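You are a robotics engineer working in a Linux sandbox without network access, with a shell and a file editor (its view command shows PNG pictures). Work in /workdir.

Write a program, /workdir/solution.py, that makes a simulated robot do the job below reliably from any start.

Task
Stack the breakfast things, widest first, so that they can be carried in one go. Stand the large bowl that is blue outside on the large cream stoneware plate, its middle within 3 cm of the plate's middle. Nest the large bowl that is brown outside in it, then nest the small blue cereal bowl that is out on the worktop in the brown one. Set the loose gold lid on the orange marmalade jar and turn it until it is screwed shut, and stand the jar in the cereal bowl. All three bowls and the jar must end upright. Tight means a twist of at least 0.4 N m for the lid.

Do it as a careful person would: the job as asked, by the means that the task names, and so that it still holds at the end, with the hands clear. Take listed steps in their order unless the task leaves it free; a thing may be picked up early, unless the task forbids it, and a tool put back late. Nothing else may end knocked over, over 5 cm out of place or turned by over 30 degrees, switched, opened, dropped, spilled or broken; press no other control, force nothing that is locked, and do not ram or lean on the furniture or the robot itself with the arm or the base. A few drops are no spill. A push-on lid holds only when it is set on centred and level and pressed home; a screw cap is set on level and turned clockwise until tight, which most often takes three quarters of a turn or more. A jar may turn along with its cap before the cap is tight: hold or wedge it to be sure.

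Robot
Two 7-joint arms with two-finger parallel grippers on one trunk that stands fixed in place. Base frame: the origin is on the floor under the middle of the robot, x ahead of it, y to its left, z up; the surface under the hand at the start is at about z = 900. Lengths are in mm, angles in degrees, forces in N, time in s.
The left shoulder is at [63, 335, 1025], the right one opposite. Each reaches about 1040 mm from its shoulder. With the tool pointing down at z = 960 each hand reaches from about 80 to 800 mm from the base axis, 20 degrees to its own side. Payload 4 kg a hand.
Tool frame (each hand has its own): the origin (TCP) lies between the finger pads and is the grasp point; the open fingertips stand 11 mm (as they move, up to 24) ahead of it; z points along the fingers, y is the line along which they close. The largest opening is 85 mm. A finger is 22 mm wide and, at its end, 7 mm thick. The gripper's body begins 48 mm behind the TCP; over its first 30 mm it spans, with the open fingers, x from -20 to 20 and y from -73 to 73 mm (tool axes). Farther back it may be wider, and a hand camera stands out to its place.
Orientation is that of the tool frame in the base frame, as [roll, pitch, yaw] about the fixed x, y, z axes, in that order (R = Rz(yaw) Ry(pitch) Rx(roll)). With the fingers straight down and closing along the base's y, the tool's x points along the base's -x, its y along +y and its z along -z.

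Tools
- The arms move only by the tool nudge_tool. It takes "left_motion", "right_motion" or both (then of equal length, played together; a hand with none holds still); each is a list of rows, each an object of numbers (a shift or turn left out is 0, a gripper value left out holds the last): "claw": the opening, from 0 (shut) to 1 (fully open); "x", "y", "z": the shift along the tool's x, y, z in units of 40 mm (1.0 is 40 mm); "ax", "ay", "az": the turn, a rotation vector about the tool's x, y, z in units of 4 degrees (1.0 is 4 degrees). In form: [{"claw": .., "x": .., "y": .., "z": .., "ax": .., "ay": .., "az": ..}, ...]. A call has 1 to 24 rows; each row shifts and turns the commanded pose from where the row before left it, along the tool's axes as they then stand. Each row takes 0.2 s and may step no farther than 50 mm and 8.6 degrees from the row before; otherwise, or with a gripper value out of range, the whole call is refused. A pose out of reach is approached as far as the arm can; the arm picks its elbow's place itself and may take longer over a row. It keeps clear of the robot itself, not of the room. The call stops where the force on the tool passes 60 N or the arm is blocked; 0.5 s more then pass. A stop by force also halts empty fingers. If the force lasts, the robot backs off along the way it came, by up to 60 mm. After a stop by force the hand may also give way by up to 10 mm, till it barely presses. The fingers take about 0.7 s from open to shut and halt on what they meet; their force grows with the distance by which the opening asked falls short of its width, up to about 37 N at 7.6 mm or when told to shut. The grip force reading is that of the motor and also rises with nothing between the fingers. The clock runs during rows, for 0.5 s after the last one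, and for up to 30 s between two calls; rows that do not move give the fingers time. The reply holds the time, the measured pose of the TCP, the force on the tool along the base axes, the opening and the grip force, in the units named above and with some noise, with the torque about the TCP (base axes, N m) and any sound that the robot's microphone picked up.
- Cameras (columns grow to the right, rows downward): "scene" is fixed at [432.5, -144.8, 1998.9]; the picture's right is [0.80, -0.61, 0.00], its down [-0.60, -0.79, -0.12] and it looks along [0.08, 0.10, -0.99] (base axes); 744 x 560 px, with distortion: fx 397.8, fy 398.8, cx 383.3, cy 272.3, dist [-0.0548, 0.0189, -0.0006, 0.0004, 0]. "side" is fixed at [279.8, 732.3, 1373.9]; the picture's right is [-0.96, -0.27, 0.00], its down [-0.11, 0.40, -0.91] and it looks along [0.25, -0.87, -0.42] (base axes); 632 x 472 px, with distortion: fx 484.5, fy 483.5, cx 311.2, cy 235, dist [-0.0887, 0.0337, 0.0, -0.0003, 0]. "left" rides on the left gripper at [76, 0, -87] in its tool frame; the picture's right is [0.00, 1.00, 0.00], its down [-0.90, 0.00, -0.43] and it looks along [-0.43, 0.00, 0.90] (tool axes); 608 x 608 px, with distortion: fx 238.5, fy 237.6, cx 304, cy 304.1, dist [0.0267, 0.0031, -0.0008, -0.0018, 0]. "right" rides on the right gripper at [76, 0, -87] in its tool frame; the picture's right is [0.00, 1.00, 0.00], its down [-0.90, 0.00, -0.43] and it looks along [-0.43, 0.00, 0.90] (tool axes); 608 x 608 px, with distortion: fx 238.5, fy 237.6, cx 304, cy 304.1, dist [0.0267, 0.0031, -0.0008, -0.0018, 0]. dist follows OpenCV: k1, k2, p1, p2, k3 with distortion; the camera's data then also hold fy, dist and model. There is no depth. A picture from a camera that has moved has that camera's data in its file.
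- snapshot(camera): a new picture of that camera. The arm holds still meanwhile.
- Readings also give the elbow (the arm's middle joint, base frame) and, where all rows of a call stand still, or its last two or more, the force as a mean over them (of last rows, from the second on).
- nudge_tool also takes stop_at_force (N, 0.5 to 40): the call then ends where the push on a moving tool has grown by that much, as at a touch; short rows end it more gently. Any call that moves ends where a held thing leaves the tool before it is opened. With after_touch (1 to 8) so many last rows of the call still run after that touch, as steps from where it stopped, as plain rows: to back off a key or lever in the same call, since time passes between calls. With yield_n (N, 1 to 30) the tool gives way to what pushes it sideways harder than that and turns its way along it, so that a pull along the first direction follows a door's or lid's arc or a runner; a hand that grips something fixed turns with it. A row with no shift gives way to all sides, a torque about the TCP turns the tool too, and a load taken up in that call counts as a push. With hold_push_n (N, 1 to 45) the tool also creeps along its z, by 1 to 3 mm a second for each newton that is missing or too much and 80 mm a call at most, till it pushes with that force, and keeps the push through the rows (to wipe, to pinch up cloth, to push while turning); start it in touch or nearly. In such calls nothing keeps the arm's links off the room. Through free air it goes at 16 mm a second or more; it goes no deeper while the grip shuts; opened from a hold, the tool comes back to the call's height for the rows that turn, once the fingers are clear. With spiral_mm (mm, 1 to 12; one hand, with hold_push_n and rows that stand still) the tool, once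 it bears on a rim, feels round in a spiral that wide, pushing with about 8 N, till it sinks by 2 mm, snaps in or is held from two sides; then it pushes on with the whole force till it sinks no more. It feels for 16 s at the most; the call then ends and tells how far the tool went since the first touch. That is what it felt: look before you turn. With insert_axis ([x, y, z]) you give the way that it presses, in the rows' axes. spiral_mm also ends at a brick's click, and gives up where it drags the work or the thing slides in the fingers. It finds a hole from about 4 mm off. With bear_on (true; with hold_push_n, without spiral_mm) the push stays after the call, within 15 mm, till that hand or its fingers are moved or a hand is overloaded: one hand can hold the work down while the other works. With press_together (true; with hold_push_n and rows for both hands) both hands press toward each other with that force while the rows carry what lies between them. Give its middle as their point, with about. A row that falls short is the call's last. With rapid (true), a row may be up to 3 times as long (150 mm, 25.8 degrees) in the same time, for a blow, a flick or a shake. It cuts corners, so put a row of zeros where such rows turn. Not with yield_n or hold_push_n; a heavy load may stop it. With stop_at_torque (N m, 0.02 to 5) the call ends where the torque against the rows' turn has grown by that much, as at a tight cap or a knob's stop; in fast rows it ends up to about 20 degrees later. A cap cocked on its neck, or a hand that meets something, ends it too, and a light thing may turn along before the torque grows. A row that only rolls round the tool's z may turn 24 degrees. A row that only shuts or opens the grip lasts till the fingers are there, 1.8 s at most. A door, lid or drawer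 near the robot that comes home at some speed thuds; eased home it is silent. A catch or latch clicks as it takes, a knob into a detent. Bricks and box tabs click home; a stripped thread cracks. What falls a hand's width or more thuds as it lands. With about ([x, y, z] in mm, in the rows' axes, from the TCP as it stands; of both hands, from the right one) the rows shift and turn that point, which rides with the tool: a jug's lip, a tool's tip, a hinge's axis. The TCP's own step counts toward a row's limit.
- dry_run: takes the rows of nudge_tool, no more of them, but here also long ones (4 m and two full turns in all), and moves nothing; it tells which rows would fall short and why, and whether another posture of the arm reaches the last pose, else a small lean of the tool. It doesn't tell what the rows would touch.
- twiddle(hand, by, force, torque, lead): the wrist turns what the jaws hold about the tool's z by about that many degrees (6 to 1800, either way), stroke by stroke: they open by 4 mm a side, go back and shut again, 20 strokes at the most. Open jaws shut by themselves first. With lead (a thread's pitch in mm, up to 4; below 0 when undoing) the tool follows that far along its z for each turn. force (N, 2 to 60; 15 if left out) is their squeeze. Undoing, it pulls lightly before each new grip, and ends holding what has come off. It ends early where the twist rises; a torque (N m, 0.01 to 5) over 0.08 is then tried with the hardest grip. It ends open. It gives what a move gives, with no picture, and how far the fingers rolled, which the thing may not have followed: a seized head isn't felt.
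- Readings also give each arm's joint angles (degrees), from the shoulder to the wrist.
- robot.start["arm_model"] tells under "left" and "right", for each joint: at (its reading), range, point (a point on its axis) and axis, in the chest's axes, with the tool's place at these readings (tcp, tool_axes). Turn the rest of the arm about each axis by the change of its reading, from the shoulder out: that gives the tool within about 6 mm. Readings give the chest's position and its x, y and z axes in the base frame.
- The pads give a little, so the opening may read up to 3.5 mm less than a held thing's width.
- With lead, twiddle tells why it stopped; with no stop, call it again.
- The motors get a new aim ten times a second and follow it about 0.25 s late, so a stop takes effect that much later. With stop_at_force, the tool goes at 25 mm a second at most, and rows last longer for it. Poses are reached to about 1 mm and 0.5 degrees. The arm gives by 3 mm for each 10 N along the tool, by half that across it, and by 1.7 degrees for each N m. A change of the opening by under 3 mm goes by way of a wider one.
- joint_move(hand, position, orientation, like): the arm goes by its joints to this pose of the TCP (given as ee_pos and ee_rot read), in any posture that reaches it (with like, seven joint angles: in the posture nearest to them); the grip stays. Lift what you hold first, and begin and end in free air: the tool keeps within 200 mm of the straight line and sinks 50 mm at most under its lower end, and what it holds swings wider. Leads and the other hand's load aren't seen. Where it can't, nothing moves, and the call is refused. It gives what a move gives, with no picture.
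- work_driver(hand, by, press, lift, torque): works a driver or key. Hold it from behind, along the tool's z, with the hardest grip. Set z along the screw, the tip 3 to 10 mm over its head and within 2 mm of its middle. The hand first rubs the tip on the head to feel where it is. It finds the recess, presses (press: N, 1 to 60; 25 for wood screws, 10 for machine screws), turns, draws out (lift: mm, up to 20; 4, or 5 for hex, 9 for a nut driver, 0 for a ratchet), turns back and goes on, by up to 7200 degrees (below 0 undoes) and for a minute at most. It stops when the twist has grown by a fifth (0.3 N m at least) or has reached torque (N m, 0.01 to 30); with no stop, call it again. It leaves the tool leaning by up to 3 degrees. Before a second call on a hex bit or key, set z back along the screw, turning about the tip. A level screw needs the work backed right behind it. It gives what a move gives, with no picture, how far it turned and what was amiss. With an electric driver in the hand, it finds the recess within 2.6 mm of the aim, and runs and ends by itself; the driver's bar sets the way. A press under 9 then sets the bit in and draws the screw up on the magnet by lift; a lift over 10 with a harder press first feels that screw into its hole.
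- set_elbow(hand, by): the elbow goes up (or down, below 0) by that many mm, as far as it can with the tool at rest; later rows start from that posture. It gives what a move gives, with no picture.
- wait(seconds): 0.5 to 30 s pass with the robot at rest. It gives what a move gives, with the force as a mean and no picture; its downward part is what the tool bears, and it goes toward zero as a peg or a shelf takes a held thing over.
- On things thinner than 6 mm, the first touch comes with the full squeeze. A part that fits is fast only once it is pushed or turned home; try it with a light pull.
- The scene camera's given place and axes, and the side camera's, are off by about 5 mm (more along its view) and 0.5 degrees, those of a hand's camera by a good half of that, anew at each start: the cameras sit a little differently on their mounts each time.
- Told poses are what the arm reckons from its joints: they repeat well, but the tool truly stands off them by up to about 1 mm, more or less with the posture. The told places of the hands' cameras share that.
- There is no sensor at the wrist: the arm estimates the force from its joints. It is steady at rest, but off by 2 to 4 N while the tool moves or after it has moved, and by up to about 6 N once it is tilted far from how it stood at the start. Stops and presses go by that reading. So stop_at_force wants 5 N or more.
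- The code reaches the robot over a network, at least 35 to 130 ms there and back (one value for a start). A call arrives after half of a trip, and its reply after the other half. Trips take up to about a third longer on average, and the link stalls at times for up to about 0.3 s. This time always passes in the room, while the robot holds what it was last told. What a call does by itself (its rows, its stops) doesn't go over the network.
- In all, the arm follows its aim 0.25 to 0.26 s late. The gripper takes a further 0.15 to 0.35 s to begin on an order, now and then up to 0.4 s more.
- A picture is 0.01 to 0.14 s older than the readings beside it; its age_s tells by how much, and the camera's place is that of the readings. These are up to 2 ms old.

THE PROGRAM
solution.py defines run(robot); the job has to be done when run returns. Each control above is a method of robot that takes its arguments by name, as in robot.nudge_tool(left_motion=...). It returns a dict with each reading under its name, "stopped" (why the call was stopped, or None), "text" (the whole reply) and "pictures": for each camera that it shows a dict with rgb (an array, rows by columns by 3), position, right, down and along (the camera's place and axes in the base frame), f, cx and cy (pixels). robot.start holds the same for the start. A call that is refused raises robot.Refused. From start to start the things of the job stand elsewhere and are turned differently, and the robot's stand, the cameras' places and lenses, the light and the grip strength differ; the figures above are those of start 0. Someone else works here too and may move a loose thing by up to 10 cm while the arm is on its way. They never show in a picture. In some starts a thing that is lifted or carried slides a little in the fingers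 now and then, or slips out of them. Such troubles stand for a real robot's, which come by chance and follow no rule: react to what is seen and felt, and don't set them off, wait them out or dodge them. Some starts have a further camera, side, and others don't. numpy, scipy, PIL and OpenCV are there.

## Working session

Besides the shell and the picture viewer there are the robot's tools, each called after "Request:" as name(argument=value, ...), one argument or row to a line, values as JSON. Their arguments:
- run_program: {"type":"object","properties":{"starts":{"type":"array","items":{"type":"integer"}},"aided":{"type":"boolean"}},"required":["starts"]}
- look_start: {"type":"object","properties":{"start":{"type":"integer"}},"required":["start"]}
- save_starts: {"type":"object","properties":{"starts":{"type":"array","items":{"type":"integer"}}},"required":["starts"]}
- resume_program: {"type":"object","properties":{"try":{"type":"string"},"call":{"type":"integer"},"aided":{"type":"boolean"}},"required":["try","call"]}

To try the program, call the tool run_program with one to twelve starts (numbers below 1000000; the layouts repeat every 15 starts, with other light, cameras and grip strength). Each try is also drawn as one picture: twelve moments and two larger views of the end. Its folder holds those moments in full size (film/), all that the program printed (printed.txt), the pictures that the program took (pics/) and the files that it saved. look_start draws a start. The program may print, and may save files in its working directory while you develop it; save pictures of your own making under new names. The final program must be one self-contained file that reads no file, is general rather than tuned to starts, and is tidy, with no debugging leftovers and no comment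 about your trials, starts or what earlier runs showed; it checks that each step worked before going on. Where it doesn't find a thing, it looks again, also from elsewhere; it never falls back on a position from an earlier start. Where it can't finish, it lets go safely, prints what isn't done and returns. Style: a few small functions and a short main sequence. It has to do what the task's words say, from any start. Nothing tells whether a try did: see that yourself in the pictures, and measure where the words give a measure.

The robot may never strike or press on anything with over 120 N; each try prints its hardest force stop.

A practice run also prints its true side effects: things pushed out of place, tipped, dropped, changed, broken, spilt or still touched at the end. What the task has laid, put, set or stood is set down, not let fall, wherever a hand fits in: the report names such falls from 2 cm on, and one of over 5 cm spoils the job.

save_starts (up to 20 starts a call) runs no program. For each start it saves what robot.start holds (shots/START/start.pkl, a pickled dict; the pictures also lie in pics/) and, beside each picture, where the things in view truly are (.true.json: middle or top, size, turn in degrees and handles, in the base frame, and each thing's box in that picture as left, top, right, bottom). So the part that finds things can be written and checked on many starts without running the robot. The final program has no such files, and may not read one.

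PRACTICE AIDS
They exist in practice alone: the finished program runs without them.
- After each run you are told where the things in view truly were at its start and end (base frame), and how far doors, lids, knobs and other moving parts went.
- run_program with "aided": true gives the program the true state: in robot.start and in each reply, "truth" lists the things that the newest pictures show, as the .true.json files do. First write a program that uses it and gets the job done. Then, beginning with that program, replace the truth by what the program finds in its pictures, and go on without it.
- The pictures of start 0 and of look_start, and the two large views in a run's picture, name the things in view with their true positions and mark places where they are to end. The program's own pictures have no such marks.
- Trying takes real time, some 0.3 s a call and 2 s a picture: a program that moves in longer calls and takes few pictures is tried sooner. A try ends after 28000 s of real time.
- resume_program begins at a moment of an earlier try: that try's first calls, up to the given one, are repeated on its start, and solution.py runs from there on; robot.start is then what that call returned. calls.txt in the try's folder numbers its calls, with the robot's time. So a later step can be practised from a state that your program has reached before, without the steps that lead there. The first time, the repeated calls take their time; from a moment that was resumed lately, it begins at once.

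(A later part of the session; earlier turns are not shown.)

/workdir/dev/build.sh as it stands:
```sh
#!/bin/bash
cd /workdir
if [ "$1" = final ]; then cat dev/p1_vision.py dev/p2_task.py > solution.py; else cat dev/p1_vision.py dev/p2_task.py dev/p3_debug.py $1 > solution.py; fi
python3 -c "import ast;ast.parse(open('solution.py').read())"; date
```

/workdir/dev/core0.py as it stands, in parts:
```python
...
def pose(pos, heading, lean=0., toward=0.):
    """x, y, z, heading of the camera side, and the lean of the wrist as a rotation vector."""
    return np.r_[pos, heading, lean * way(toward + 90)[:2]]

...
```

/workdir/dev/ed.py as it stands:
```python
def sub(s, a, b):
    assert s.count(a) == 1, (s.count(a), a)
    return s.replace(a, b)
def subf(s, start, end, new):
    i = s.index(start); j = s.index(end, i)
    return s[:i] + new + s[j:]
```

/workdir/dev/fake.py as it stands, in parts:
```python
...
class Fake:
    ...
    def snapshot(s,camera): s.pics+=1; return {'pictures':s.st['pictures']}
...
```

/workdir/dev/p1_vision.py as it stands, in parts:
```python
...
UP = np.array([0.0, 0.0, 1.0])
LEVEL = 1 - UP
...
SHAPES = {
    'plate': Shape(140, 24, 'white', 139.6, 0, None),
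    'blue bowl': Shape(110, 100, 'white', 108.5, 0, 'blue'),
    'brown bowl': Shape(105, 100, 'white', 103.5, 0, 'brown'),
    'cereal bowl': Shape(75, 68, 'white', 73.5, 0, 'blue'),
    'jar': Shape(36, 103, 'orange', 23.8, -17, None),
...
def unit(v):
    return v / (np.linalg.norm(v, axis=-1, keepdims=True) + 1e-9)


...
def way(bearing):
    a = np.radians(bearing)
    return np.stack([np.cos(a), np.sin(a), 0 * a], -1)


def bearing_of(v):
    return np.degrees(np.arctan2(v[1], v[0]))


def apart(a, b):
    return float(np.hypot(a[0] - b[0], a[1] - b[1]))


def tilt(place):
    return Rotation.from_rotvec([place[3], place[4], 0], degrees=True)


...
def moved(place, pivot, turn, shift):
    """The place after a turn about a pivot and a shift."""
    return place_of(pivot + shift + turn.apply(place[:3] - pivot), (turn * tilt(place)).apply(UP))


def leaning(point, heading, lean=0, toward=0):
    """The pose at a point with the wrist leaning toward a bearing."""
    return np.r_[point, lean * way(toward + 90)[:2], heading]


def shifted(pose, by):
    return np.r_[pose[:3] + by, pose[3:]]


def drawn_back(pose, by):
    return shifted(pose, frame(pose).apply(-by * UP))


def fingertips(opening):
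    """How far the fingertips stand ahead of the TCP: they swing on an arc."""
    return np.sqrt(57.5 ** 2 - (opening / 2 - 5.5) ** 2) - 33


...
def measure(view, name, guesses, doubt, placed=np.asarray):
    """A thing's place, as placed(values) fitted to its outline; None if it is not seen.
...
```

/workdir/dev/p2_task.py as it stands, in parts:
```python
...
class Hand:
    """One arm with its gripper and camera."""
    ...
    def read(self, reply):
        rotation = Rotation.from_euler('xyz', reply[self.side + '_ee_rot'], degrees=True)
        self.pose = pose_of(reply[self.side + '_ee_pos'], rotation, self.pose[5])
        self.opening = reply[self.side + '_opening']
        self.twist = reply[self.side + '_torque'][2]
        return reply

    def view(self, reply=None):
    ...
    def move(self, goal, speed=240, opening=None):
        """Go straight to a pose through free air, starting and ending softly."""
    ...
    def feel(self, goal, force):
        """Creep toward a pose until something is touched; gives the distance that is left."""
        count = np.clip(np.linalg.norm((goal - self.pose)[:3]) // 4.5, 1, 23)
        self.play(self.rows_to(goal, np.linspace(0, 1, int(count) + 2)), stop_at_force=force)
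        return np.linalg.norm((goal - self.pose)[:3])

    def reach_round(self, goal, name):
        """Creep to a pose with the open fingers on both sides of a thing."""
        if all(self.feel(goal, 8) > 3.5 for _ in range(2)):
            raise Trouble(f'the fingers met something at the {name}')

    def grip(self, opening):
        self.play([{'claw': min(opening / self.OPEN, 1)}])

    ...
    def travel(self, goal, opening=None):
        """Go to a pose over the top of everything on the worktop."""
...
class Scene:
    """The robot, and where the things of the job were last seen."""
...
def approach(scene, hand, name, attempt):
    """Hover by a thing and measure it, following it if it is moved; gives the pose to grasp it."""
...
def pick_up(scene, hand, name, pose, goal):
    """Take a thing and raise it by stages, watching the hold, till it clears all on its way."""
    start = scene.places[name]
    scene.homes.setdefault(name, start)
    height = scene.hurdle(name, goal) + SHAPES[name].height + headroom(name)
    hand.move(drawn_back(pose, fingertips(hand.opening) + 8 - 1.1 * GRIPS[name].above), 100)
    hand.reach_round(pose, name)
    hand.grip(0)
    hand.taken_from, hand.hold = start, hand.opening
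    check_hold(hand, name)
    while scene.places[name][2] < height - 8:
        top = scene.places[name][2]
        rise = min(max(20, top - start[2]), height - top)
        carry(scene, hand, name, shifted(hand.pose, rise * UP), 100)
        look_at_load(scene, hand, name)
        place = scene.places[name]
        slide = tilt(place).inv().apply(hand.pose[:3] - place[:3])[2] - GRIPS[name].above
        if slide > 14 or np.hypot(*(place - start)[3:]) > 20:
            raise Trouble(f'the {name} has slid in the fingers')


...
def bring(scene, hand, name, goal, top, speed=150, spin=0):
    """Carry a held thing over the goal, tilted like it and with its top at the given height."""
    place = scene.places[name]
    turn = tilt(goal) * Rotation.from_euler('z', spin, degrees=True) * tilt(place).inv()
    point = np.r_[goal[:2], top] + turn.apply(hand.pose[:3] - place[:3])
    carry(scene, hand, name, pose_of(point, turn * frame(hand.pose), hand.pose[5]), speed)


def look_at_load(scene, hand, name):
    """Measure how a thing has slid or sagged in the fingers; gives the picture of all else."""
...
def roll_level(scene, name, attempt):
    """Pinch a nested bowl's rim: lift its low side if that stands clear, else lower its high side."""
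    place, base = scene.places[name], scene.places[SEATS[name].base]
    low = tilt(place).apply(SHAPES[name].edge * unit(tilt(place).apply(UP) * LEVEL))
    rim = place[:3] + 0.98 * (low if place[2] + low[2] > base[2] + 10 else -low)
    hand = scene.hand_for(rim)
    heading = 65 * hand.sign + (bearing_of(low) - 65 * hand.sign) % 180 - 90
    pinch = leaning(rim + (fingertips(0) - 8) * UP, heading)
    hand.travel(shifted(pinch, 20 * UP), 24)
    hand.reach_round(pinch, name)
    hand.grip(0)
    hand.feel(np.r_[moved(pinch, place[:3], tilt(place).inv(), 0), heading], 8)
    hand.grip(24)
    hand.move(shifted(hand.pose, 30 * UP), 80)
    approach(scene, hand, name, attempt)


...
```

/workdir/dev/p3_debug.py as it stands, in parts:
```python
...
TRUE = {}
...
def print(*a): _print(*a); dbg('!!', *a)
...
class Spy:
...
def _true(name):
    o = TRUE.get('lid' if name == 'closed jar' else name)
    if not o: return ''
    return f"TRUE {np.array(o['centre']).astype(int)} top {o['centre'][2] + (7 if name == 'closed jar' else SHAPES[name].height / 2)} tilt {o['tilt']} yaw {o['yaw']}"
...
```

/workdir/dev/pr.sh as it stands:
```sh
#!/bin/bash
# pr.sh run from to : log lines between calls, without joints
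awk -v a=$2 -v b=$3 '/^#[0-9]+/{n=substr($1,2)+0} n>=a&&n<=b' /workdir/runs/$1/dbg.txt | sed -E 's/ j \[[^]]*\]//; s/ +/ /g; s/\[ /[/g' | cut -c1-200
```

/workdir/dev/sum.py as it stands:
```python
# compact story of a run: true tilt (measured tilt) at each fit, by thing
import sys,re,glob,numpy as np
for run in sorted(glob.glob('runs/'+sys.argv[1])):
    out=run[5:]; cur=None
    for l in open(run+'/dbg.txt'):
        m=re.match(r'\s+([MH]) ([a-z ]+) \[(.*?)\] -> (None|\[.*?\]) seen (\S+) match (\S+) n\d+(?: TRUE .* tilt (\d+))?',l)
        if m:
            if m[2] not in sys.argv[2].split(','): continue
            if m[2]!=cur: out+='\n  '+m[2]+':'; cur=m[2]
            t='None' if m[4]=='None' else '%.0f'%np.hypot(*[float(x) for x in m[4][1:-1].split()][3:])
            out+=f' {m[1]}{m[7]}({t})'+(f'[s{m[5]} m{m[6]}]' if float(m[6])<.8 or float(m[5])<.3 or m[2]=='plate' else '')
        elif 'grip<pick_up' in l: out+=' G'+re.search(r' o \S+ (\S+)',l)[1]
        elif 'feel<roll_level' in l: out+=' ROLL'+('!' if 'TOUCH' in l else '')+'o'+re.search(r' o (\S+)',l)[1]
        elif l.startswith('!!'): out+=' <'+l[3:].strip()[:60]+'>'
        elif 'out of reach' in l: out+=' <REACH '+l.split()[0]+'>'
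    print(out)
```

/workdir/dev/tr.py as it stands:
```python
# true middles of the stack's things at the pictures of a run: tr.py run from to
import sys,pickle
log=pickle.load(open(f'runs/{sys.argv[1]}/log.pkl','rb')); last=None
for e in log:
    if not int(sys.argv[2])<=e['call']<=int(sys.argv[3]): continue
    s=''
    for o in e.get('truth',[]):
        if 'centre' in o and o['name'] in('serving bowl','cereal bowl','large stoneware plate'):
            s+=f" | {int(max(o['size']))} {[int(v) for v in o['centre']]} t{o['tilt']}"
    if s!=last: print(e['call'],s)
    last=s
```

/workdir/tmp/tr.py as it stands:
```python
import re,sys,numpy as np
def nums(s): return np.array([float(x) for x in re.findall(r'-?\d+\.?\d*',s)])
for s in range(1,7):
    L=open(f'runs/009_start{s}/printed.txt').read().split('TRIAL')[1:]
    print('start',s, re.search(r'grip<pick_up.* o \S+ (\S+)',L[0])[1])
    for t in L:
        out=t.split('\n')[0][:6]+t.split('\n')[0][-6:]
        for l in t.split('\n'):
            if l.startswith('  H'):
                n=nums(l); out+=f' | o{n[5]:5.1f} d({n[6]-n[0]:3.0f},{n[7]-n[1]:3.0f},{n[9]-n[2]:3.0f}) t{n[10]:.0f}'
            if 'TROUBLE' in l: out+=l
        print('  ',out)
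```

Request:
run_program(
  starts=[2,7,10,11,12,14],
  aided=true,
)

```text
start 2: the program ran to its end; ended at 345 s after 217 calls; force stops 0; side effects: none; picture: runs/018_start2/film.png
truly, at the start (base frame, mm): serving bowl middle [470.0, 270.0, 950.0], turned -90.0 degrees; large stoneware plate middle [490.0, 0.0, 912.0], turned -90.0 degrees; serving bowl middle [470.0, -280.0, 950.0], turned -90.0 degrees; serving bowl top [470.0, 270.0, 908.0], turned -90.0 degrees; cereal bowl middle [808.0, 250.0, 934.0], turned 93.0 degrees; serving bowl brown top [470.0, -280.0, 908.0], turned -90.0 degrees; orange marmalade jar middle [680.0, 90.0, 951.0], turned -90.0 degrees; dirty bowl top [808.0, 250.0, 908.0], turned 93.0 degrees; mug middle [450.0, 482.0, 947.0], turned -90.0 degrees; lid middle [680.0, 230.0, 907.0], turned -90.0 degrees
truly, at the end (base frame, mm): serving bowl middle [489.0, 8.0, 958.0], turned -100.0 degrees; large stoneware plate middle [490.0, 0.0, 912.0], turned -90.0 degrees; serving bowl middle [484.0, 8.0, 987.0], turned -71.0 degrees; serving bowl top [489.0, 8.0, 916.0], turned -100.0 degrees; cereal bowl middle [487.0, 8.0, 979.0], turned 70.0 degrees; serving bowl brown top [482.0, 8.0, 945.0], turned -71.0 degrees; orange marmalade jar middle [489.0, 8.0, 1005.0], turned -93.0 degrees; dirty bowl top [486.0, 8.0, 953.0], turned 70.0 degrees; mug middle [450.0, 482.0, 947.0], turned -90.0 degrees; lid middle [491.0, 8.0, 1053.0], turned 0.0 degrees; notepad middle [647.0, -370.0, 904.0], turned -90.0 degrees; dish brush middle [450.0, -650.0, 920.0], turned -90.0 degrees; sink plug middle [630.0, 545.0, 914.0], turned -90.0 degrees
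truly, parts that move: spray bottle trigger turns from 0 (shut) to 20 (open) degrees: -0 at the start, -0 to -0 on the way, -0 at the end; washing-up liquid flip lid turns from 0 (shut) to 150 (open) degrees: -0 at the start, -0 to -0 on the way, -0 at the end; wall cupboard light button slides from 0 (shut) to 2 (open) mm: -0 at the start, -0 to -0 on the way, -0 at the end
All done.

start 7: the program ran to its end; ended at 368 s after 237 calls; force stops 0; side effects: none; picture: runs/018_start7/film.png
truly, at the start (base frame, mm): serving bowl middle [420.0, 220.0, 950.0], turned -90.0 degrees; large stoneware plate middle [440.0, -50.0, 912.0], turned -90.0 degrees; serving bowl middle [375.0, -347.0, 950.0], turned -174.0 degrees; serving bowl top [420.0, 220.0, 908.0], turned -90.0 degrees; cereal bowl middle [788.0, 169.0, 934.0], turned 80.0 degrees; serving bowl brown top [375.0, -347.0, 908.0], turned -174.0 degrees; orange marmalade jar middle [630.0, 40.0, 951.0], turned -90.0 degrees; dirty bowl top [788.0, 169.0, 908.0], turned 80.0 degrees; mug middle [400.0, 432.0, 947.0], turned -90.0 degrees; lid middle [630.0, 180.0, 907.0], turned -90.0 degrees
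truly, at the end (base frame, mm): serving bowl middle [433.0, -42.0, 958.0], turned -135.0 degrees; large stoneware plate middle [440.0, -50.0, 912.0], turned -90.0 degrees; serving bowl middle [432.0, -42.0, 987.0], turned -165.0 degrees; serving bowl top [433.0, -42.0, 916.0], turned -135.0 degrees; cereal bowl middle [434.0, -43.0, 979.0], turned 69.0 degrees; serving bowl brown top [431.0, -42.0, 945.0], turned -165.0 degrees; orange marmalade jar middle [440.0, -44.0, 1008.0], turned -95.0 degrees; dirty bowl top [434.0, -43.0, 953.0], turned 69.0 degrees; mug middle [400.0, 432.0, 947.0], turned -90.0 degrees; lid middle [434.0, -41.0, 1055.0], turned 5.0 degrees; notepad middle [597.0, -420.0, 904.0], turned -90.0 degrees; sink plug middle [580.0, 495.0, 914.0], turned -90.0 degrees; mug middle [625.0, -590.0, 947.0], turned -120.0 degrees
truly, parts that move: washing-up liquid flip lid turns from 0 (shut) to 150 (open) degrees: -0 at the start, -0 to -0 on the way, -0 at the end; spray bottle trigger turns from 0 (shut) to 20 (open) degrees: -0 at the start, -0 to -0 on the way, -0 at the end
All done.

start 10: the program ran to its end; ended at 412 s after 264 calls; force stops 0; side effects: none; picture: runs/018_start10/film.png
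truly, at the start (base frame, mm): serving bowl middle [370.0, 220.0, 950.0], turned -90.0 degrees; large stoneware plate middle [390.0, -50.0, 912.0], turned -90.0 degrees; serving bowl middle [367.0, -397.0, 950.0], turned -97.0 degrees; serving bowl top [370.0, 220.0, 908.0], turned -90.0 degrees; cereal bowl middle [745.0, 163.0, 934.0], turned -122.0 degrees; serving bowl brown top [367.0, -397.0, 908.0], turned -97.0 degrees; orange marmalade jar middle [580.0, 40.0, 951.0], turned -90.0 degrees; dirty bowl top [745.0, 163.0, 908.0], turned -122.0 degrees; mug middle [350.0, 432.0, 947.0], turned -90.0 degrees; lid middle [580.0, 180.0, 907.0], turned -90.0 degrees; notepad middle [547.0, -420.0, 904.0], turned -90.0 degrees
truly, at the end (base frame, mm): serving bowl middle [392.0, -46.0, 958.0], turned -147.0 degrees; large stoneware plate middle [390.0, -50.0, 912.0], turned -90.0 degrees; serving bowl middle [392.0, -46.0, 980.0], turned -87.0 degrees; serving bowl top [392.0, -46.0, 916.0], turned -147.0 degrees; cereal bowl middle [391.0, -42.0, 972.0], turned -145.0 degrees; serving bowl brown top [391.0, -47.0, 938.0], turned -87.0 degrees; orange marmalade jar middle [391.0, -41.0, 998.0], turned -87.0 degrees; dirty bowl top [390.0, -42.0, 946.0], turned -145.0 degrees; mug middle [350.0, 432.0, 947.0], turned -90.0 degrees; notepad middle [547.0, -420.0, 904.0], turned -90.0 degrees; lid middle [392.0, -40.0, 1046.0], turned 6.0 degrees; sink plug middle [530.0, 495.0, 914.0], turned -90.0 degrees; mug middle [575.0, -590.0, 947.0], turned -120.0 degrees; sponge middle [652.0, 413.0, 916.0]; block of cheese middle [672.0, -449.0, 924.0], turned -70.0 degrees; saucer middle [672.0, -447.0, 910.0], turned -90.0 degrees
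truly, parts that move: washing-up liquid flip lid turns from 0 (shut) to 150 (open) degrees: -0 at the start, -0 to -0 on the way, -0 at the end; spray bottle trigger turns from 0 (shut) to 20 (open) degrees: -0 at the start, -0 to -0 on the way, -0 at the end
Trouble: the blue bowl has slid in the fingers
Trouble: the closed jar has slid in the fingers
All done.

start 11: the program ran to its end; ended at 344 s after 218 calls; force stops 0; side effects: none; picture: runs/018_start11/film.png
truly, at the start (base frame, mm): serving bowl middle [415.0, 149.0, 950.0], turned -83.0 degrees; large stoneware plate middle [433.0, -158.0, 912.0], turned -177.0 degrees; serving bowl middle [399.0, -437.0, 950.0], turned 98.0 degrees; serving bowl top [415.0, 149.0, 908.0], turned -83.0 degrees; cereal bowl middle [821.0, 94.0, 934.0], turned -177.0 degrees; serving bowl brown top [399.0, -437.0, 908.0], turned 98.0 degrees; orange marmalade jar middle [630.0, -10.0, 951.0], turned -90.0 degrees; dirty bowl top [821.0, 94.0, 908.0], turned -177.0 degrees; mug middle [400.0, 382.0, 947.0], turned -90.0 degrees; lid middle [630.0, 130.0, 907.0], turned -90.0 degrees
truly, at the end (base frame, mm): serving bowl middle [431.0, -155.0, 958.0], turned -119.0 degrees; large stoneware plate middle [433.0, -158.0, 912.0], turned -177.0 degrees; serving bowl middle [430.0, -155.0, 980.0], turned 120.0 degrees; cereal bowl middle [431.0, -155.0, 972.0], turned 170.0 degrees; serving bowl brown top [428.0, -156.0, 938.0], turned 120.0 degrees; orange marmalade jar middle [432.0, -153.0, 998.0], turned -89.0 degrees; dirty bowl top [431.0, -155.0, 946.0], turned 170.0 degrees; mug middle [400.0, 382.0, 947.0], turned -90.0 degrees; lid middle [434.0, -153.0, 1046.0], turned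 3.0 degrees; sink plug middle [580.0, 445.0, 914.0], turned -90.0 degrees; notepad middle [597.0, -470.0, 904.0], turned -90.0 degrees
truly, parts that move: spray bottle trigger turns from 0 (shut) to 20 (open) degrees: -0 at the start, -0 to -0 on the way, -0 at the end; washing-up liquid flip lid turns from 0 (shut) to 150 (open) degrees: -0 at the start, -0 to -0 on the way, -0 at the end; wall cupboard light button slides from 0 (shut) to 2 (open) mm: -0 at the start, -0 to -0 on the way, -0 at the end
All done.

start 12: the program ran to its end; ended at 343 s after 217 calls; force stops 0; side effects: none; picture: runs/018_start12/film.png
truly, at the start (base frame, mm): serving bowl middle [370.0, 220.0, 950.0], turned -90.0 degrees; large stoneware plate middle [390.0, -50.0, 912.0], turned -90.0 degrees; serving bowl middle [334.0, -385.0, 950.0], turned -2.0 degrees; serving bowl top [370.0, 220.0, 908.0], turned -90.0 degrees; cereal bowl middle [709.0, 168.0, 934.0], turned 175.0 degrees; serving bowl brown top [334.0, -385.0, 908.0], turned -2.0 degrees; orange marmalade jar middle [580.0, 40.0, 951.0], turned -90.0 degrees; dirty bowl top [709.0, 168.0, 908.0], turned 175.0 degrees; lid middle [580.0, 180.0, 907.0], turned -90.0 degrees; mug middle [350.0, 432.0, 947.0], turned -90.0 degrees; notepad middle [547.0, -420.0, 904.0], turned -90.0 degrees
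truly, at the end (base frame, mm): serving bowl middle [394.0, -48.0, 958.0], turned -147.0 degrees; large stoneware plate middle [390.0, -50.0, 912.0], turned -90.0 degrees; serving bowl middle [393.0, -49.0, 987.0], turned 4.0 degrees; serving bowl top [394.0, -48.0, 916.0], turned -147.0 degrees; cereal bowl middle [394.0, -44.0, 979.0], turned 173.0 degrees; serving bowl brown top [391.0, -49.0, 945.0], turned 4.0 degrees; orange marmalade jar middle [396.0, -44.0, 1005.0], turned -92.0 degrees; dirty bowl top [393.0, -45.0, 953.0], turned 173.0 degrees; mug middle [350.0, 432.0, 947.0], turned -90.0 degrees; lid middle [396.0, -43.0, 1053.0], turned -1.0 degrees; notepad middle [547.0, -420.0, 904.0], turned -90.0 degrees; sink plug middle [530.0, 495.0, 914.0], turned -90.0 degrees; mug middle [575.0, -590.0, 947.0], turned -120.0 degrees; sponge middle [652.0, 413.0, 916.0]; block of cheese middle [672.0, -449.0, 924.0], turned -70.0 degrees; saucer middle [672.0, -447.0, 910.0], turned -90.0 degrees
truly, parts that move: washing-up liquid flip lid turns from 0 (shut) to 150 (open) degrees: -0 at the start, -0 to -0 on the way, -0 at the end; spray bottle trigger turns from 0 (shut) to 20 (open) degrees: -0 at the start, -0 to -0 on the way, -0 at the end
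All done.

start 14: the program ran to its end; ended at 427 s after 260 calls; force stops 0; side effects: none; picture: runs/018_start14/film.png
truly, at the start (base frame, mm): serving bowl middle [396.0, 170.0, 950.0], turned -180.0 degrees; large stoneware plate middle [440.0, -100.0, 912.0], turned -90.0 degrees; serving bowl middle [394.0, -396.0, 950.0], turned -94.0 degrees; serving bowl top [396.0, 170.0, 908.0], turned -180.0 degrees; cereal bowl middle [799.0, 126.0, 934.0], turned 69.0 degrees; serving bowl brown top [394.0, -396.0, 908.0], turned -94.0 degrees; orange marmalade jar middle [630.0, -10.0, 951.0], turned -90.0 degrees; dirty bowl top [799.0, 126.0, 908.0], turned 69.0 degrees; mug middle [400.0, 382.0, 947.0], turned -90.0 degrees; lid middle [630.0, 130.0, 907.0], turned -90.0 degrees
truly, at the end (base frame, mm): serving bowl middle [437.0, -98.0, 958.0], turned 138.0 degrees; large stoneware plate middle [440.0, -100.0, 912.0], turned -90.0 degrees; serving bowl middle [437.0, -98.0, 982.0], turned -60.0 degrees; serving bowl top [437.0, -98.0, 916.0], turned 138.0 degrees; cereal bowl middle [436.0, -99.0, 974.0], turned 50.0 degrees; serving bowl brown top [436.0, -99.0, 940.0], turned -60.0 degrees; orange marmalade jar middle [437.0, -97.0, 1000.0], turned -92.0 degrees; dirty bowl top [436.0, -99.0, 948.0], turned 50.0 degrees; mug middle [400.0, 382.0, 947.0], turned -90.0 degrees; lid middle [437.0, -97.0, 1048.0], turned -1.0 degrees; sink plug middle [580.0, 445.0, 914.0], turned -90.0 degrees; notepad middle [597.0, -470.0, 904.0], turned -90.0 degrees
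truly, parts that move: wall cupboard light button slides from 0 (shut) to 2 (open) mm: -0 at the start, -0 to -0 on the way, -0 at the end; washing-up liquid flip lid turns from 0 (shut) to 150 (open) degrees: -0 at the start, -0 to -0 on the way, -0 at the end; spray bottle trigger turns from 0 (shut) to 20 (open) degrees: -0 at the start, -0 to -0 on the way, -0 at the end
Trouble: the brown bowl does not sit well in the fingers
All done.
```

```bash
cd /workdir && python3 dev/sum.py '018*' 'blue bowl,brown bowl,cereal bowl,jar,closed jar' | tr -d '\n' | sed 's/018_/\n\n018_/g; s/ bowl//g'; echo
```

```text
018_start10  blue: M0(1) G22.7 H7(7) H8(8) H8(7) H20(20) <Trouble: the blue has slid in the fingers> M0(0) M0(1) G22.4 H6(5) H6(5) H11(11) H11(10) H1(1) H0(0) M0(0)  brown: M0(1) G21.4 H1(1) H0(1) H0(1) H1(1) H3(2)  blue: M0(0)  brown: H22(21) M15(15) ROLLo5.7 M1(1) M1(1)  cereal: M0(1) G25.5 H4(6) H5(6) H5(5)[s0.58 m0.76] H5(6) H2(2)  brown: M1(1)  cereal: H13(13) M1(0)  jar: M0(0) M0(0) G25.3 H0(0) H0(0) H0(0) M0(0)[s1.00 m0.78] G25.4 M0(0)  closed jar: M0(0) M0(0) M0(0) M0(0) G25.9 H0(0) H1(0) <Trouble: the closed jar has slid in the fingers> M0(0) M0(0) G26.3 H0(0) H0(0) H0(0) H0(0) H0(0)  brown: M1(1)  closed jar: H0(0) M1(0) <All done.>

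018_start11  blue: M0(0) G16.9 H6(6) H7(7) H6(6) H6(6) H1(0) H0(0) M0(1)  brown: M0(1) G17.4 H6(5) H6(5) H5(4) H5(4) H5(4) H1(1)  blue: M0(1)  brown: H22(21) M16(15) ROLLo6.0 M2(2) M2(1)  cereal: M0(1) G20.3 H4(5) H4(4) H4(4) H4(4) H3(3)  brown: M2(2)  cereal: H13(12) M2(2)  jar: M0(0) M0(0) G20.9 H0(0) H0(0) H0(0) M0(0) G21.5 M0(0)  closed jar: M0(0) M0(0) M0(0) M0(0) G20.7 H0(0) H0(0) H0(0) H0(0) H2(2)  brown: M2(2)  closed jar: H0(0) M2(0) <All done.>

018_start12  blue: M0(1) G29.4 H4(4) H3(3) H3(3) H1(0) H1(0) M0(1)  brown: M0(0) G28.4 H1(2) H0(3) H0(0) H1(1) H1(1)  blue: M0(1)  brown: H21(21) M21(21) ROLL!o6.0 M2(2) M2(2)  cereal: M0(1) G32.7 H4(4) H4(4) H4(6) H4(6) H3(2)  brown: M2(2)  cereal: H13(12) M2(1)  jar: M0(0) M0(0) G32.9 H0(0) H0(0) H0(0) M0(0)[s1.00 m0.76] G32.8 M0(0)  closed jar: M0(0) M0(0) M0(0) M0(0) G32.9 H0(0) H0(0) H0(0) H0(0) H0(0) H1(1)  brown: M2(2)  closed jar: H0(0) M1(0) <All done.>

018_start14  blue: M0(0) G18.9 H8(8) H9(9) H8(8) H8(8) H1(1) H0(0) M0(0)  brown: M0(1) G18.1 H5(5) H5(5) H5(5) H5(5) H5(5) H1(0)  blue: M0(0)  brown: H22(None)[s0.31 m0.65] <Trouble: the brown does not sit well in the fingers> M0(1) M0(1) G18.0 H6(6) H6(6) H5(5) H5(5) H5(5) H1(0)  blue: M0(0)  brown: H21(21) M19(19) ROLL!o5.6 M6(6) M6(6) ROLLo6.8 M1(1)  cereal: M0(1) G21.2 H4(4) H4(4) H4(4) H4(4) H1(1)  brown: M1(1)  cereal: H13(12) M1(1)  jar: M0(0) G22.0 H0(0) H0(0) H0(0) M0(0) G21.9 M0(0)  closed jar: M0(0) M0(0) M0(0) M0(0) G21.8 H0(0) H0(0)[s0.62 m0.76] H0(0) H0(0) H0(0)  brown: M1(1)  closed jar: H0(1)[s0.56 m0.78] M1(0) <All done.>

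018_start2  blue: M0(0) G32.0 H2(2) H0(0) H0(0) H0(0) H0(0) M0(0)  brown: M0(1) G31.9 H0(0) H0(1) H1(2) H0(1) H1(0)  blue: M0(0)  brown: H22(21) M24(23) ROLLo5.8 M3(3) M3(3)  cereal: M0(1) G36.8 H3(3) H3(3) H3(1) H3(2) H3(2)  brown: M3(3)  cereal: H12(12) M3(3)  jar: M0(0) M0(0) G36.6 H0(0)[s1.00 m0.78] H0(0)[s1.00 m0.79] H0(0) H0(0) M0(0)[s1.00 m0.78] G36.2 M0(0)  closed jar: M0(0) M0(0) M0(0) M0(0) G36.6 H0(0) H0(0) H0(0) H0(0) H0(0) H3(3)  brown: M3(3)  closed jar: H1(0) M2(0) <All done.>

018_start7  blue: M0(0) G17.8 H7(6) H7(7) H6(6) H6(6) H1(0) H1(1) M0(0)  brown: M0(0) M0(0) G19.8 H7(7) H8(8) H7(7) H7(7) H7(7) H1(1)  blue: M0(0)  brown: H21(21) M16(16) ROLLo4.1 M10(10) M10(10) ROLLo5.2 M1(1)  cereal: M0(1) M0(1) G22.5 H3(3) H3(3) H3(2) H3(2) H1(1)  brown: M1(1)  cereal: H12(12) M1(1)  jar: M0(0) G23.2 H0(0) H0(0) H1(0) M0(0)[s1.00 m0.78] G23.0 M0(0)  closed jar: M0(0) M0(0) M0(0) M0(0) G22.8 H0(0) H0(0) H0(0) H0(0) H0(0) H2(1)  brown: M1(1)  closed jar: H7(0) M8(0) <All done.>
```

```bash
cd /workdir && dev/pr.sh 018_start7 214 237 | grep -v '^ S' | cut -c1-175; python3 dev/tr.py 018_start7 28 100 | cut -c1-100 | awk 'NR==1||NR>7'
```

```text
#214 337.9 l move<pick_up [445.5 245.2 1023.3] F [1. -0.7 0.3] Tz 0.11 o 85.1 0.1 
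#215 340.9 l feel<<genexpr> [465.6 238. 976.8] F [0. -1. 1.1] Tz 0.22 o 85.1 0.0 
#216 342.6 l grip<pick_up [465.8 237.8 977. ] F [0.1 -1.1 0.9] Tz 0.18 o 69.2 22.8 
#217 343.7 l move<carry [465.4 238.1 996.7] F [1.2 -0.6 -4.1] Tz -0.08 o 69.2 22.9 
#218 snap left
 H closed jar [468.4 237.3 1025.6 -0. -0. ] -> [469.1 237.2 1024.7 -0. -0. ] seen 0.62 match 0.86 n1 TRUE [466 238 1019] top 1026.0 tilt 0 yaw 4.0
#219 344.9 l move<carry [465.6 238.2 1016.6] F [1.2 -0.9 -5.2] Tz 0.06 o 69.2 23.0 
#220 snap left
 H closed jar [469.3 237.3 1044.6 -0. -0. ] -> [469.5 237.4 1044.4 -0. -0. ] seen 0.62 match 0.86 n1 TRUE [467 238 1039] top 1046.0 tilt 0 yaw 4.0
#221 346.5 l move<carry [465.8 238.1 1055.4] F [1. -1.4 -4.3] Tz 0.09 o 69.2 22.9 
#222 snap left
 H closed jar [469.7 237.3 1083.2 -0. -0. ] -> [469.1 237.1 1083.4 -0. -0. ] seen 0.62 match 0.87 n1 TRUE [466 238 1078] top 1085.0 tilt 0 yaw 4.0
#223 348.7 l move<carry [465.8 237.3 1132.8] F [0.4 -0.4 -4.2] Tz -0.02 o 69.2 22.9 
#224 snap left
 H closed jar [469.1 236.3 1160.8 -0. -0.1] -> [469.1 236.7 1160.5 -0. -0.1] seen 0.62 match 0.82 n1 TRUE [466 237 1155] top 1162.0 tilt 0 yaw 4.0
#225 349.9 l move<carry [465.9 237.4 1146.3] F [1.1 -0.6 -3.9] Tz -0.01 o 69.2 22.5 
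#226 snap left
 H closed jar [469.2 236.8 1174. -0. -0. ] -> [469.5 236.7 1174.2 -0. -0. ] seen 0.62 match 0.81 n1 TRUE [467 237 1169] top 1176.0 tilt 0 yaw 4.0
#227 353.7 l move<carry [428.8 -39.8 1145.4] F [0.7 -0.8 -3.9] Tz 0.08 o 69.2 22.6 
#228 snap left
 H closed jar [433.1 -40.8 1173.2 0.5 1.3] -> [430.4 -39.2 1167.2 0.6 1.3] seen 0.65 match 0.92 n1 TRUE [428 -39 1163] top 1170.0 tilt 2 yaw 5.0
 M brown bowl [434.5 -41.3 1037.3 -0.3 1.2] -> [435.6 -41.7 1037.3 -0.3 1.2] seen 0.55 match 1.00 n1 TRUE [432 -42 987] top 1037.0 tilt 1 yaw -165.0
#229 354.9 l move<carry [433.2 -42.1 1145.4] F [-0.3 -0.4 -3.9] Tz 0.14 o 69.2 22.6 
#230 356.6 l move<carry [434.3 -40.8 1072.9] F [1.3 -1.8 -4.7] Tz 0.11 o 69.2 22.9 
#231 snap left
 H closed jar [435.4 -40.1 1094.7 0.1 0.1] -> [431.9 -38.7 1089.4 0.1 0.1] seen 0.70 match 0.88 n1 TRUE [431 -39 1088] top 1095.0 tilt 7 yaw 5.0
#232 357.8 l move<carry [437.8 -42.9 1066.9] F [0.3 -1.4 -5.2] Tz 0.16 o 69.2 23.1 
#233 360.2 l feel<set_down [437.1 -43.5 1040.3] F [0.4 -0.4 -2.7] Tz 0.08 o 69.2 22.5 TOUCH 
#234 361.4 l grip<let_go [438.2 -42.9 1040.5] F [1.2 -1.2 1.1] Tz 0.12 o 85.1 0.2 
#235 363.9 l move<let_go [397.4 -29.1 1131.3] F [1.4 -0.1 0.2] Tz 0.06 o 85.1 0.1 
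#236 snap left
 M closed jar [434.7 -41.4 1056.8 0.1 -0. ] -> [436.1 -41.6 1060.4 0.1 -0. ] seen 1.00 match 1.00 n1 TRUE [434 -41 1055] top 1062.0 tilt 8 yaw 5.0
#237 368.1 l move<travel [360.2 370.2 1219.8] F [2.2 -0.5 0.1] Tz 0.01 o 85.1 0.1 
!! All done.
29  | 220 [438, -49, 958] t0 | 279 [440, -50, 912] t0 | 210 [375, -347, 950] t0 | 150 [788, 169, 934
56  | 220 [438, -49, 958] t0 | 279 [440, -50, 912] t0 | 210 [424, -65, 1017] t21 | 150 [788, 169, 93
61  | 220 [438, -49, 958] t0 | 279 [440, -50, 912] t0 | 210 [424, -63, 987] t16 | 150 [788, 169, 934
72  | 220 [432, -44, 958] t0 | 279 [440, -50, 912] t0 | 210 [426, -48, 986] t10 | 150 [788, 169, 934
86  | 220 [433, -42, 958] t0 | 279 [440, -50, 912] t0 | 210 [432, -42, 987] t1 | 150 [788, 169, 934]
100  | 220 [433, -42, 958] t0 | 279 [440, -50, 912] t0 | 210 [432, -42, 987] t1 | 150 [790, 169, 958
```

```bash
cd /workdir && for r in 018_start7 018_start2 017_start13 018_start14 018_start12 017_start6; do echo == $r; grep -B1 -A1 -m1 'feel<roll_level' runs/$r/dbg.txt | sed -E 's/ j \[[^]]*\]//; s/ +/ /g; s/\[ /[/g' | cut -c1-120; done; python3 dev/tr.py 018_start2 50 80 | cut -c1-90;  python3 dev/tr.py 017_start13 55 84 | cut -c1-90; dev/pr.sh 018_start14 48 58 | cut -c1-170
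```

```text
== 018_start7
#65 104.4 r grip<roll_level [362.5 -120.9 1078. ] F [0.9 -2.3 -1.6] Tz 0.09 o 3.7 20.1 
#66 106.4 r feel<roll_level [357.3 -125.6 1053.5] F [-1.2 -1.2 2.3] Tz -0.07 o 4.1 19.8 
#67 107.8 r grip<roll_level [357.1 -125.6 1052. ] F [-0.9 -0.9 -1.4] Tz 0.09 o 24.1 0.3 
== 018_start2
#56 94.2 r grip<roll_level [418.5 -62.8 1086.9] F [1. -4.6 -0.6] Tz -0.15 o 5.8 35.7 
#57 96.8 r feel<roll_level [408.3 -68.8 1051.4] F [3. -2.1 1.3] Tz 0.06 o 5.8 36.0 
#58 98.0 r grip<roll_level [407.6 -69.4 1049.3] F [1.1 -3.2 -0.6] Tz 0.33 o 24.0 0.1 
== 017_start13
#62 99.9 r grip<roll_level [410.8 -69.5 1084. ] F [0.8 0. 0.9] Tz -0.07 o 6.0 20.6 
#63 102.2 r feel<roll_level [402.5 -75.7 1052. ] F [1.8 0.4 3.4] Tz -0.26 o 6.0 20.7 
#64 103.4 r grip<roll_level [402.3 -76. 1050.3] F [1.9 2.2 -1. ] Tz -0.15 o 24.0 0.3 
== 018_start14
#94 159.0 r grip<roll_level [357.8 -159.1 1080.4] F [1.7 -0.3 -1.2] Tz -0.13 o 5.6 21.3 
#95 161.4 r feel<roll_level [349.2 -161.9 1053.2] F [-0.6 -1.9 2.1] Tz -0.04 o 5.6 21.4 TOUCH 
#96 162.6 r grip<roll_level [349.2 -162. 1051.9] F [-0.2 -0.8 1.3] Tz 0.07 o 24.0 0.0 
== 018_start12
#58 97.1 r grip<roll_level [320.2 -114.4 1086.3] F [-1.3 -0.7 1. ] Tz 0.11 o 6.0 32.3 
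#59 99.8 r feel<roll_level [312.3 -121.2 1054.2] F [-0.1 -0.7 2.8] Tz 0.05 o 6.0 32.3 TOUCH 
#60 100.9 r grip<roll_level [312.2 -120.9 1053.2] F [-0.2 0.2 -0.5] Tz 0.24 o 23.9 0.0 
== 017_start6
#55 91.7 r grip<roll_level [366.3 -112.7 1087.5] F [2.3 -0.8 2. ] Tz -0.03 o 6.0 44.0 
#56 94.1 r feel<roll_level [357. -119.1 1054.9] F [3.2 -2.7 7.8] Tz 0.1 o 6.0 43.6 
#57 95.7 r grip<roll_level [357.1 -118.8 1055.1] F [1.3 -1.3 2.1] Tz 0.23 o 24.0 0.0 
52  | 220 [488, 0, 958] t0 | 279 [490, 0, 912] t0 | 210 [471, -15, 987] t24 | 150 [808, 25
63  | 220 [489, 8, 958] t0 | 279 [490, 0, 912] t0 | 210 [484, 8, 987] t3 | 150 [808, 250, 
76  | 220 [489, 8, 958] t0 | 279 [490, 0, 912] t0 | 210 [484, 8, 987] t3 | 150 [808, 246, 
78  | 220 [489, 8, 958] t0 | 279 [490, 0, 912] t0 | 210 [484, 8, 987] t3 | 150 [808, 247, 
80  | 220 [489, 8, 958] t0 | 279 [490, 0, 912] t0 | 210 [484, 8, 987] t3 | 150 [809, 246, 
58  | 220 [490, -1, 958] t0 | 279 [490, 0, 912] t0 | 210 [471, -17, 988] t20 | 150 [875, 2
69  | 220 [490, -1, 958] t0 | 279 [490, 0, 912] t0 | 210 [474, -8, 987] t16 | 150 [875, 22
78  | 220 [489, -1, 958] t0 | 279 [490, 0, 912] t0 | 210 [486, -4, 987] t3 | 150 [875, 220
#48 snap right
 H brown bowl [392.8 -392.4 1158.2 -2.1 4.5] -> [392.5 -392.6 1158.3 -2.2 4.5] seen 0.53 match 0.92 n1 TRUE [389 -397 1109] top 1159.0 tilt 5 yaw -92.0
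#49 87.7 r move<carry [372.2 -158.4 1122.2] F [-2. 0.1 -7.1] Tz -0.03 o 20.4 16.2 
#50 snap right
 H brown bowl [439. -99.3 1158.3 -0.2 -0.3] -> [440.1 -98.6 1157.6 -0.2 -0.4] seen 0.53 match 1.00 n1 TRUE [440 -102 1109] top 1159.0 tilt 1 yaw -77.0
 S blue bowl 1 [435.6 -98. 1008.3] 0.42
 M blue bowl [439.6 -100. 1008.3 -0.1 -0. ] -> [435.4 -99.4 1008.2 -0.1 -0. ] seen 0.43 match 1.00 n1 TRUE [438 -100 958] top 1008.0 tilt 0 yaw 134.0
#51 90.4 r move<carry [360. -165.8 1158.1] F [-1.6 1.2 -6.1] Tz -0.03 o 20.4 15.8 
#52 92.4 r move<carry [360.4 -165.6 1065.4] F [-1.1 0.9 -7.3] Tz 0.14 o 20.4 16.0 
#53 snap right
 H brown bowl [433.6 -101.7 1065.7 -13.7 15.9] -> None seen 0.31 match 0.65 n33 TRUE [420 -116 1021] top 1071.0 tilt 22 yaw -76.0
!! Trouble: the brown bowl does not sit well in the fingers
#54 96.1 r move<carry [360. -165.5 1158.1] F [-2. 1. -5.5] Tz 0.1 o 20.4 15.3 
#55 100.1 r move<carry [325.2 -453.9 1122.6] F [-2.5 0.8 -6.4] Tz -0.08 o 20.4 15.8 
#56 107.1 r feel<put_back [324.5 -452.2 963.2] F [-1.7 1.6 -2.1] Tz -0.12 o 20.4 16.4 
#57 108.1 r feel<put_back [324.7 -453.3 962.9] F [-3.5 3.4 3.9] Tz -0.06 o 20.4 15.3 
#58 110.0 r grip<let_go [325. -453.4 962.8] F [-1.5 1.1 0. ] Tz 0.0 o 31.2 0.1 
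```

```bash
cd /workdir && cat > dev/e11.py <<'E'

def run(robot):
    r = Spy(robot); scene = Scene.__new__(Scene); scene.robot = r
    scene.hands = [Hand(r, 'left'), Hand(r, 'right')]; scene.lost = set(); scene.homes = {}
    scene.places = {'plate': np.array([490, 0, 924, 0, 0.]), 'blue bowl': np.array([490, -1, 1008, 0, 0.]), 'brown bowl': np.array([485, -5, 1035, -13, 15.])}
    name = 'brown bowl'; hand = scene.hands[1]; hand.pose[5] = (hand.pose[5] + 180) % 360 - 180
    hand.grip(85); hand.view()
    def tr():
        F = r.last['right_contact_force']; r.snapshot(camera='right'); b, n = TRUE['blue bowl'], TRUE[name]
        return f" [br{n['tilt']} bl{b['tilt']} {int(b['centre'][0])},{int(b['centre'][1])} F{np.round(F).astype(int).tolist()} o{hand.opening}]"
    def pinch_at(side, depth, lean):
        place = scene.places[name]
        rim = place[:3] + tilt(place).apply(102 * side)
        b = bearing_of(side)
        p = drawn_back(leaning(rim, b + 90, lean, b), fingertips(0) - depth)
        hand.travel(drawn_back(p, depth + 12), 30); hand.reach_round(p, name); hand.grip(0)
        return p
    for depth, lean in ((8, 0), (20, 0), (20, 12), (14, 12)):
        approach(scene, hand, name, 0); place = scene.places[name]
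        if np.hypot(*place[3:]) < 17:
            p = pinch_at(way(-140), 10, 0)
            hand.move(shifted(p, np.r_[-5 * way(-140)[:2], 1035 + 40 + 14 - p[2]]), 30); hand.grip(30); hand.move(shifted(hand.pose, 30 * UP))
            approach(scene, hand, name, 0); place = scene.places[name]
        p = pinch_at(-unit(tilt(place).apply(UP) * LEVEL), depth, lean)
        line = f'{depth} {lean}' + tr()
        for k in (.2, .4, .6, .8, 1):
            hand.move(np.r_[moved(p, place[:3], tilt(place * k).inv(), 0), p[5]], 30); line += tr()
        hand.grip(30); line += ' open' + tr()
        print(line)
        hand.move(drawn_back(hand.pose, 40))
E
dev/build.sh dev/e11.py; grep -E '^#(57|58|59) ' runs/017_start13/dbg.txt | cut -c1-80
```

```text
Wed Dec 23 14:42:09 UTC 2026
#57 94.5 r move<let_go [ 390.3  -87.9 1133.9] F [ 0.7  1.2 -1. ] Tz -0.19 o 32.8
#58 snap right
#59 95.9 r move<travel [ 410.7  -68.3 1110. ] F [ 0.   1.6 -0.4] Tz 0.05 o 24.0 
```

Request:
resume_program(
  try="017_start13",
  call=57,
  aided=true,
)

```text
start 13: the program ran to its end; ended at 232 s after 124 calls; force stops 0; side effects: none; picture: runs/019_start13/film.png
truly, at the start (base frame, mm): serving bowl middle [450.0, 262.0, 950.0], turned 1.0 degrees; large stoneware plate middle [490.0, 0.0, 912.0], turned -90.0 degrees; serving bowl middle [446.0, -333.0, 950.0], turned -113.0 degrees; serving bowl top [450.0, 262.0, 908.0], turned 1.0 degrees; cereal bowl middle [875.0, 220.0, 934.0], turned -90.0 degrees; serving bowl brown top [446.0, -333.0, 908.0], turned -113.0 degrees; orange marmalade jar middle [680.0, 90.0, 951.0], turned -90.0 degrees; dirty bowl top [875.0, 220.0, 908.0], turned -90.0 degrees; mug middle [450.0, 482.0, 947.0], turned -90.0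 degrees
truly, at the end (base frame, mm): serving bowl middle [484.0, 9.0, 958.0], turned -6.0 degrees; large stoneware plate middle [490.0, 0.0, 912.0], turned -90.0 degrees; serving bowl middle [481.0, 7.0, 985.0], turned -91.0 degrees; serving bowl top [484.0, 9.0, 916.0], turned -6.0 degrees; cereal bowl middle [875.0, 220.0, 934.0], turned -90.0 degrees; serving bowl brown top [479.0, 5.0, 943.0], turned -91.0 degrees; orange marmalade jar middle [680.0, 90.0, 951.0], turned -90.0 degrees; dirty bowl top [875.0, 220.0, 908.0], turned -90.0 degrees; mug middle [450.0, 482.0, 947.0], turned -90.0 degrees; notepad middle [647.0, -370.0, 904.0], turned -90.0 degrees; sink plug middle [630.0, 545.0, 914.0], turned -90.0 degrees
8 0 [br20 bl0 490,-1 F[0, -1, -1] o6.0] [br16 bl0 490,-1 F[0, 0, 0] o6.0] [br11 bl0 490,-1 F[1, -2, 0] o6.0] [br7 bl0 490,0 F[1, -3, 0] o6.0] [br3 bl0 490,0 F[1, -1, 1] o6.0] [br0 bl0 490,0 F[0, -1, 5] o6.0] open [br11 bl0 490,0 F[1, 2, 2] o30.0]
20 0 [br17 bl0 488,-1 F[3, -2, -1] o6.8] [br15 bl0 486,0 F[2, 0, -1] o7.6] [br11 bl0 486,0 F[2, 1, -1] o7.2] [br7 bl0 486,0 F[-1, 1, 0] o7.2] [br3 bl0 487,0 F[1, 1, 0] o6.8] [br0 bl0 487,0 F[0, 1, 6] o7.2] open [br4 bl0 487,0 F[1, 2, 1] o29.6]
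20 12 [br23 bl0 477,7 F[0, 0, 1] o12.8] [br19 bl0 479,9 F[0, 1, 0] o13.2] [br14 bl0 480,9 F[2, 3, 0] o13.2] [br8 bl0 480,9 F[0, 3, 0] o12.8] [br2 bl0 480,9 F[1, 1, 0] o12.4] [br0 bl0 480,9 F[0, -2, 7] o13.2] open [br0 bl0 480,9 F[0, 2, -1] o29.6]
14 12 [br21 bl0 478,7 F[-2, -1, 0] o8.4] [br18 bl0 480,8 F[-2, 2, 1] o8.4] [br13 bl0 482,8 F[-2, 1, 0] o8.4] [br9 bl0 484,9 F[-2, 2, 0] o8.4] [br3 bl0 484,9 F[0, 3, 1] o8.4] [br0 bl0 484,9 F[-1, 1, 5] o8.4] open [br4 bl0 484,9 F[0, 2, 0] o30.0]
```

```bash
cd /workdir && python3 - <<'E'
import sys; sys.path.insert(0,'dev')
from ed import *
s = open('dev/p2_task.py').read()
s = sub(s, '''    hand.feel(np.r_[moved(pinch, place[:3], tilt(place).inv(), 0), heading], 8)
''', '''    to_middle = ((base - place)[:3] + 1.5 * unit(low)) * LEVEL
    hand.feel(np.r_[moved(pinch, place[:3], tilt(place).inv(), to_middle), heading], 8)
''')
s = sub(s, '''    look_at_load(scene, hand, name)
    bring(scene, hand, name, goal, goal[2] + 22, 60)''', '''    if not SHAPES[name].wall:
        look_at_load(scene, hand, name)
    bring(scene, hand, name, goal, goal[2] + 22, 60)''')
open('dev/p2_task.py', 'w').write(s)
E
cat > dev/e12.py <<'E'

def run(robot):
    r = Spy(robot); hand = Hand(r, 'left'); hand.pose[5] = (hand.pose[5] + 180) % 360 - 180
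    name = 'closed jar'; place = np.array([435, -41, 1060, 0, 0.]); hand.view()
    def looks():
        for out, up, lean in ((70, 95, 25), (90, 70, 35), (100, 50, 45), (110, 40, 55)):
            hand.move(leaning(place[:3] + out * way(160) + up * UP, -20, lean, 160))
            v = hand.view(); p = measure(v, name, [place], [10, 10, 3, 10, 10])
            print(out, up, lean, 'angle', round(np.degrees(np.arctan2(apart(v.eye, place), v.eye[2] - place[2]))), p, _true(name))
    looks()
    hand.move(leaning(place[:3] + 70 * UP, 70))
    hand.move(leaning(place[:3] + 20 * UP, 70), 100)
    hand.reach_round(leaning(place[:3] - 32 * UP, 70), name)
    hand.grip(0); r.snapshot(camera='left'); print('gripped', hand.opening, _true(name), _true('jar'))
    hand.move(shifted(hand.pose, 5 * UP), 40); r.snapshot(camera='left'); print('lifted', hand.opening, _true(name), _true('jar'))
    hand.feel(shifted(hand.pose, -10 * UP), 6); hand.grip(85); hand.move(shifted(hand.pose, 100 * UP), 100)
    looks()
E
dev/build.sh dev/e12.py
```

```text
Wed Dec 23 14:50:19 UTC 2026
```

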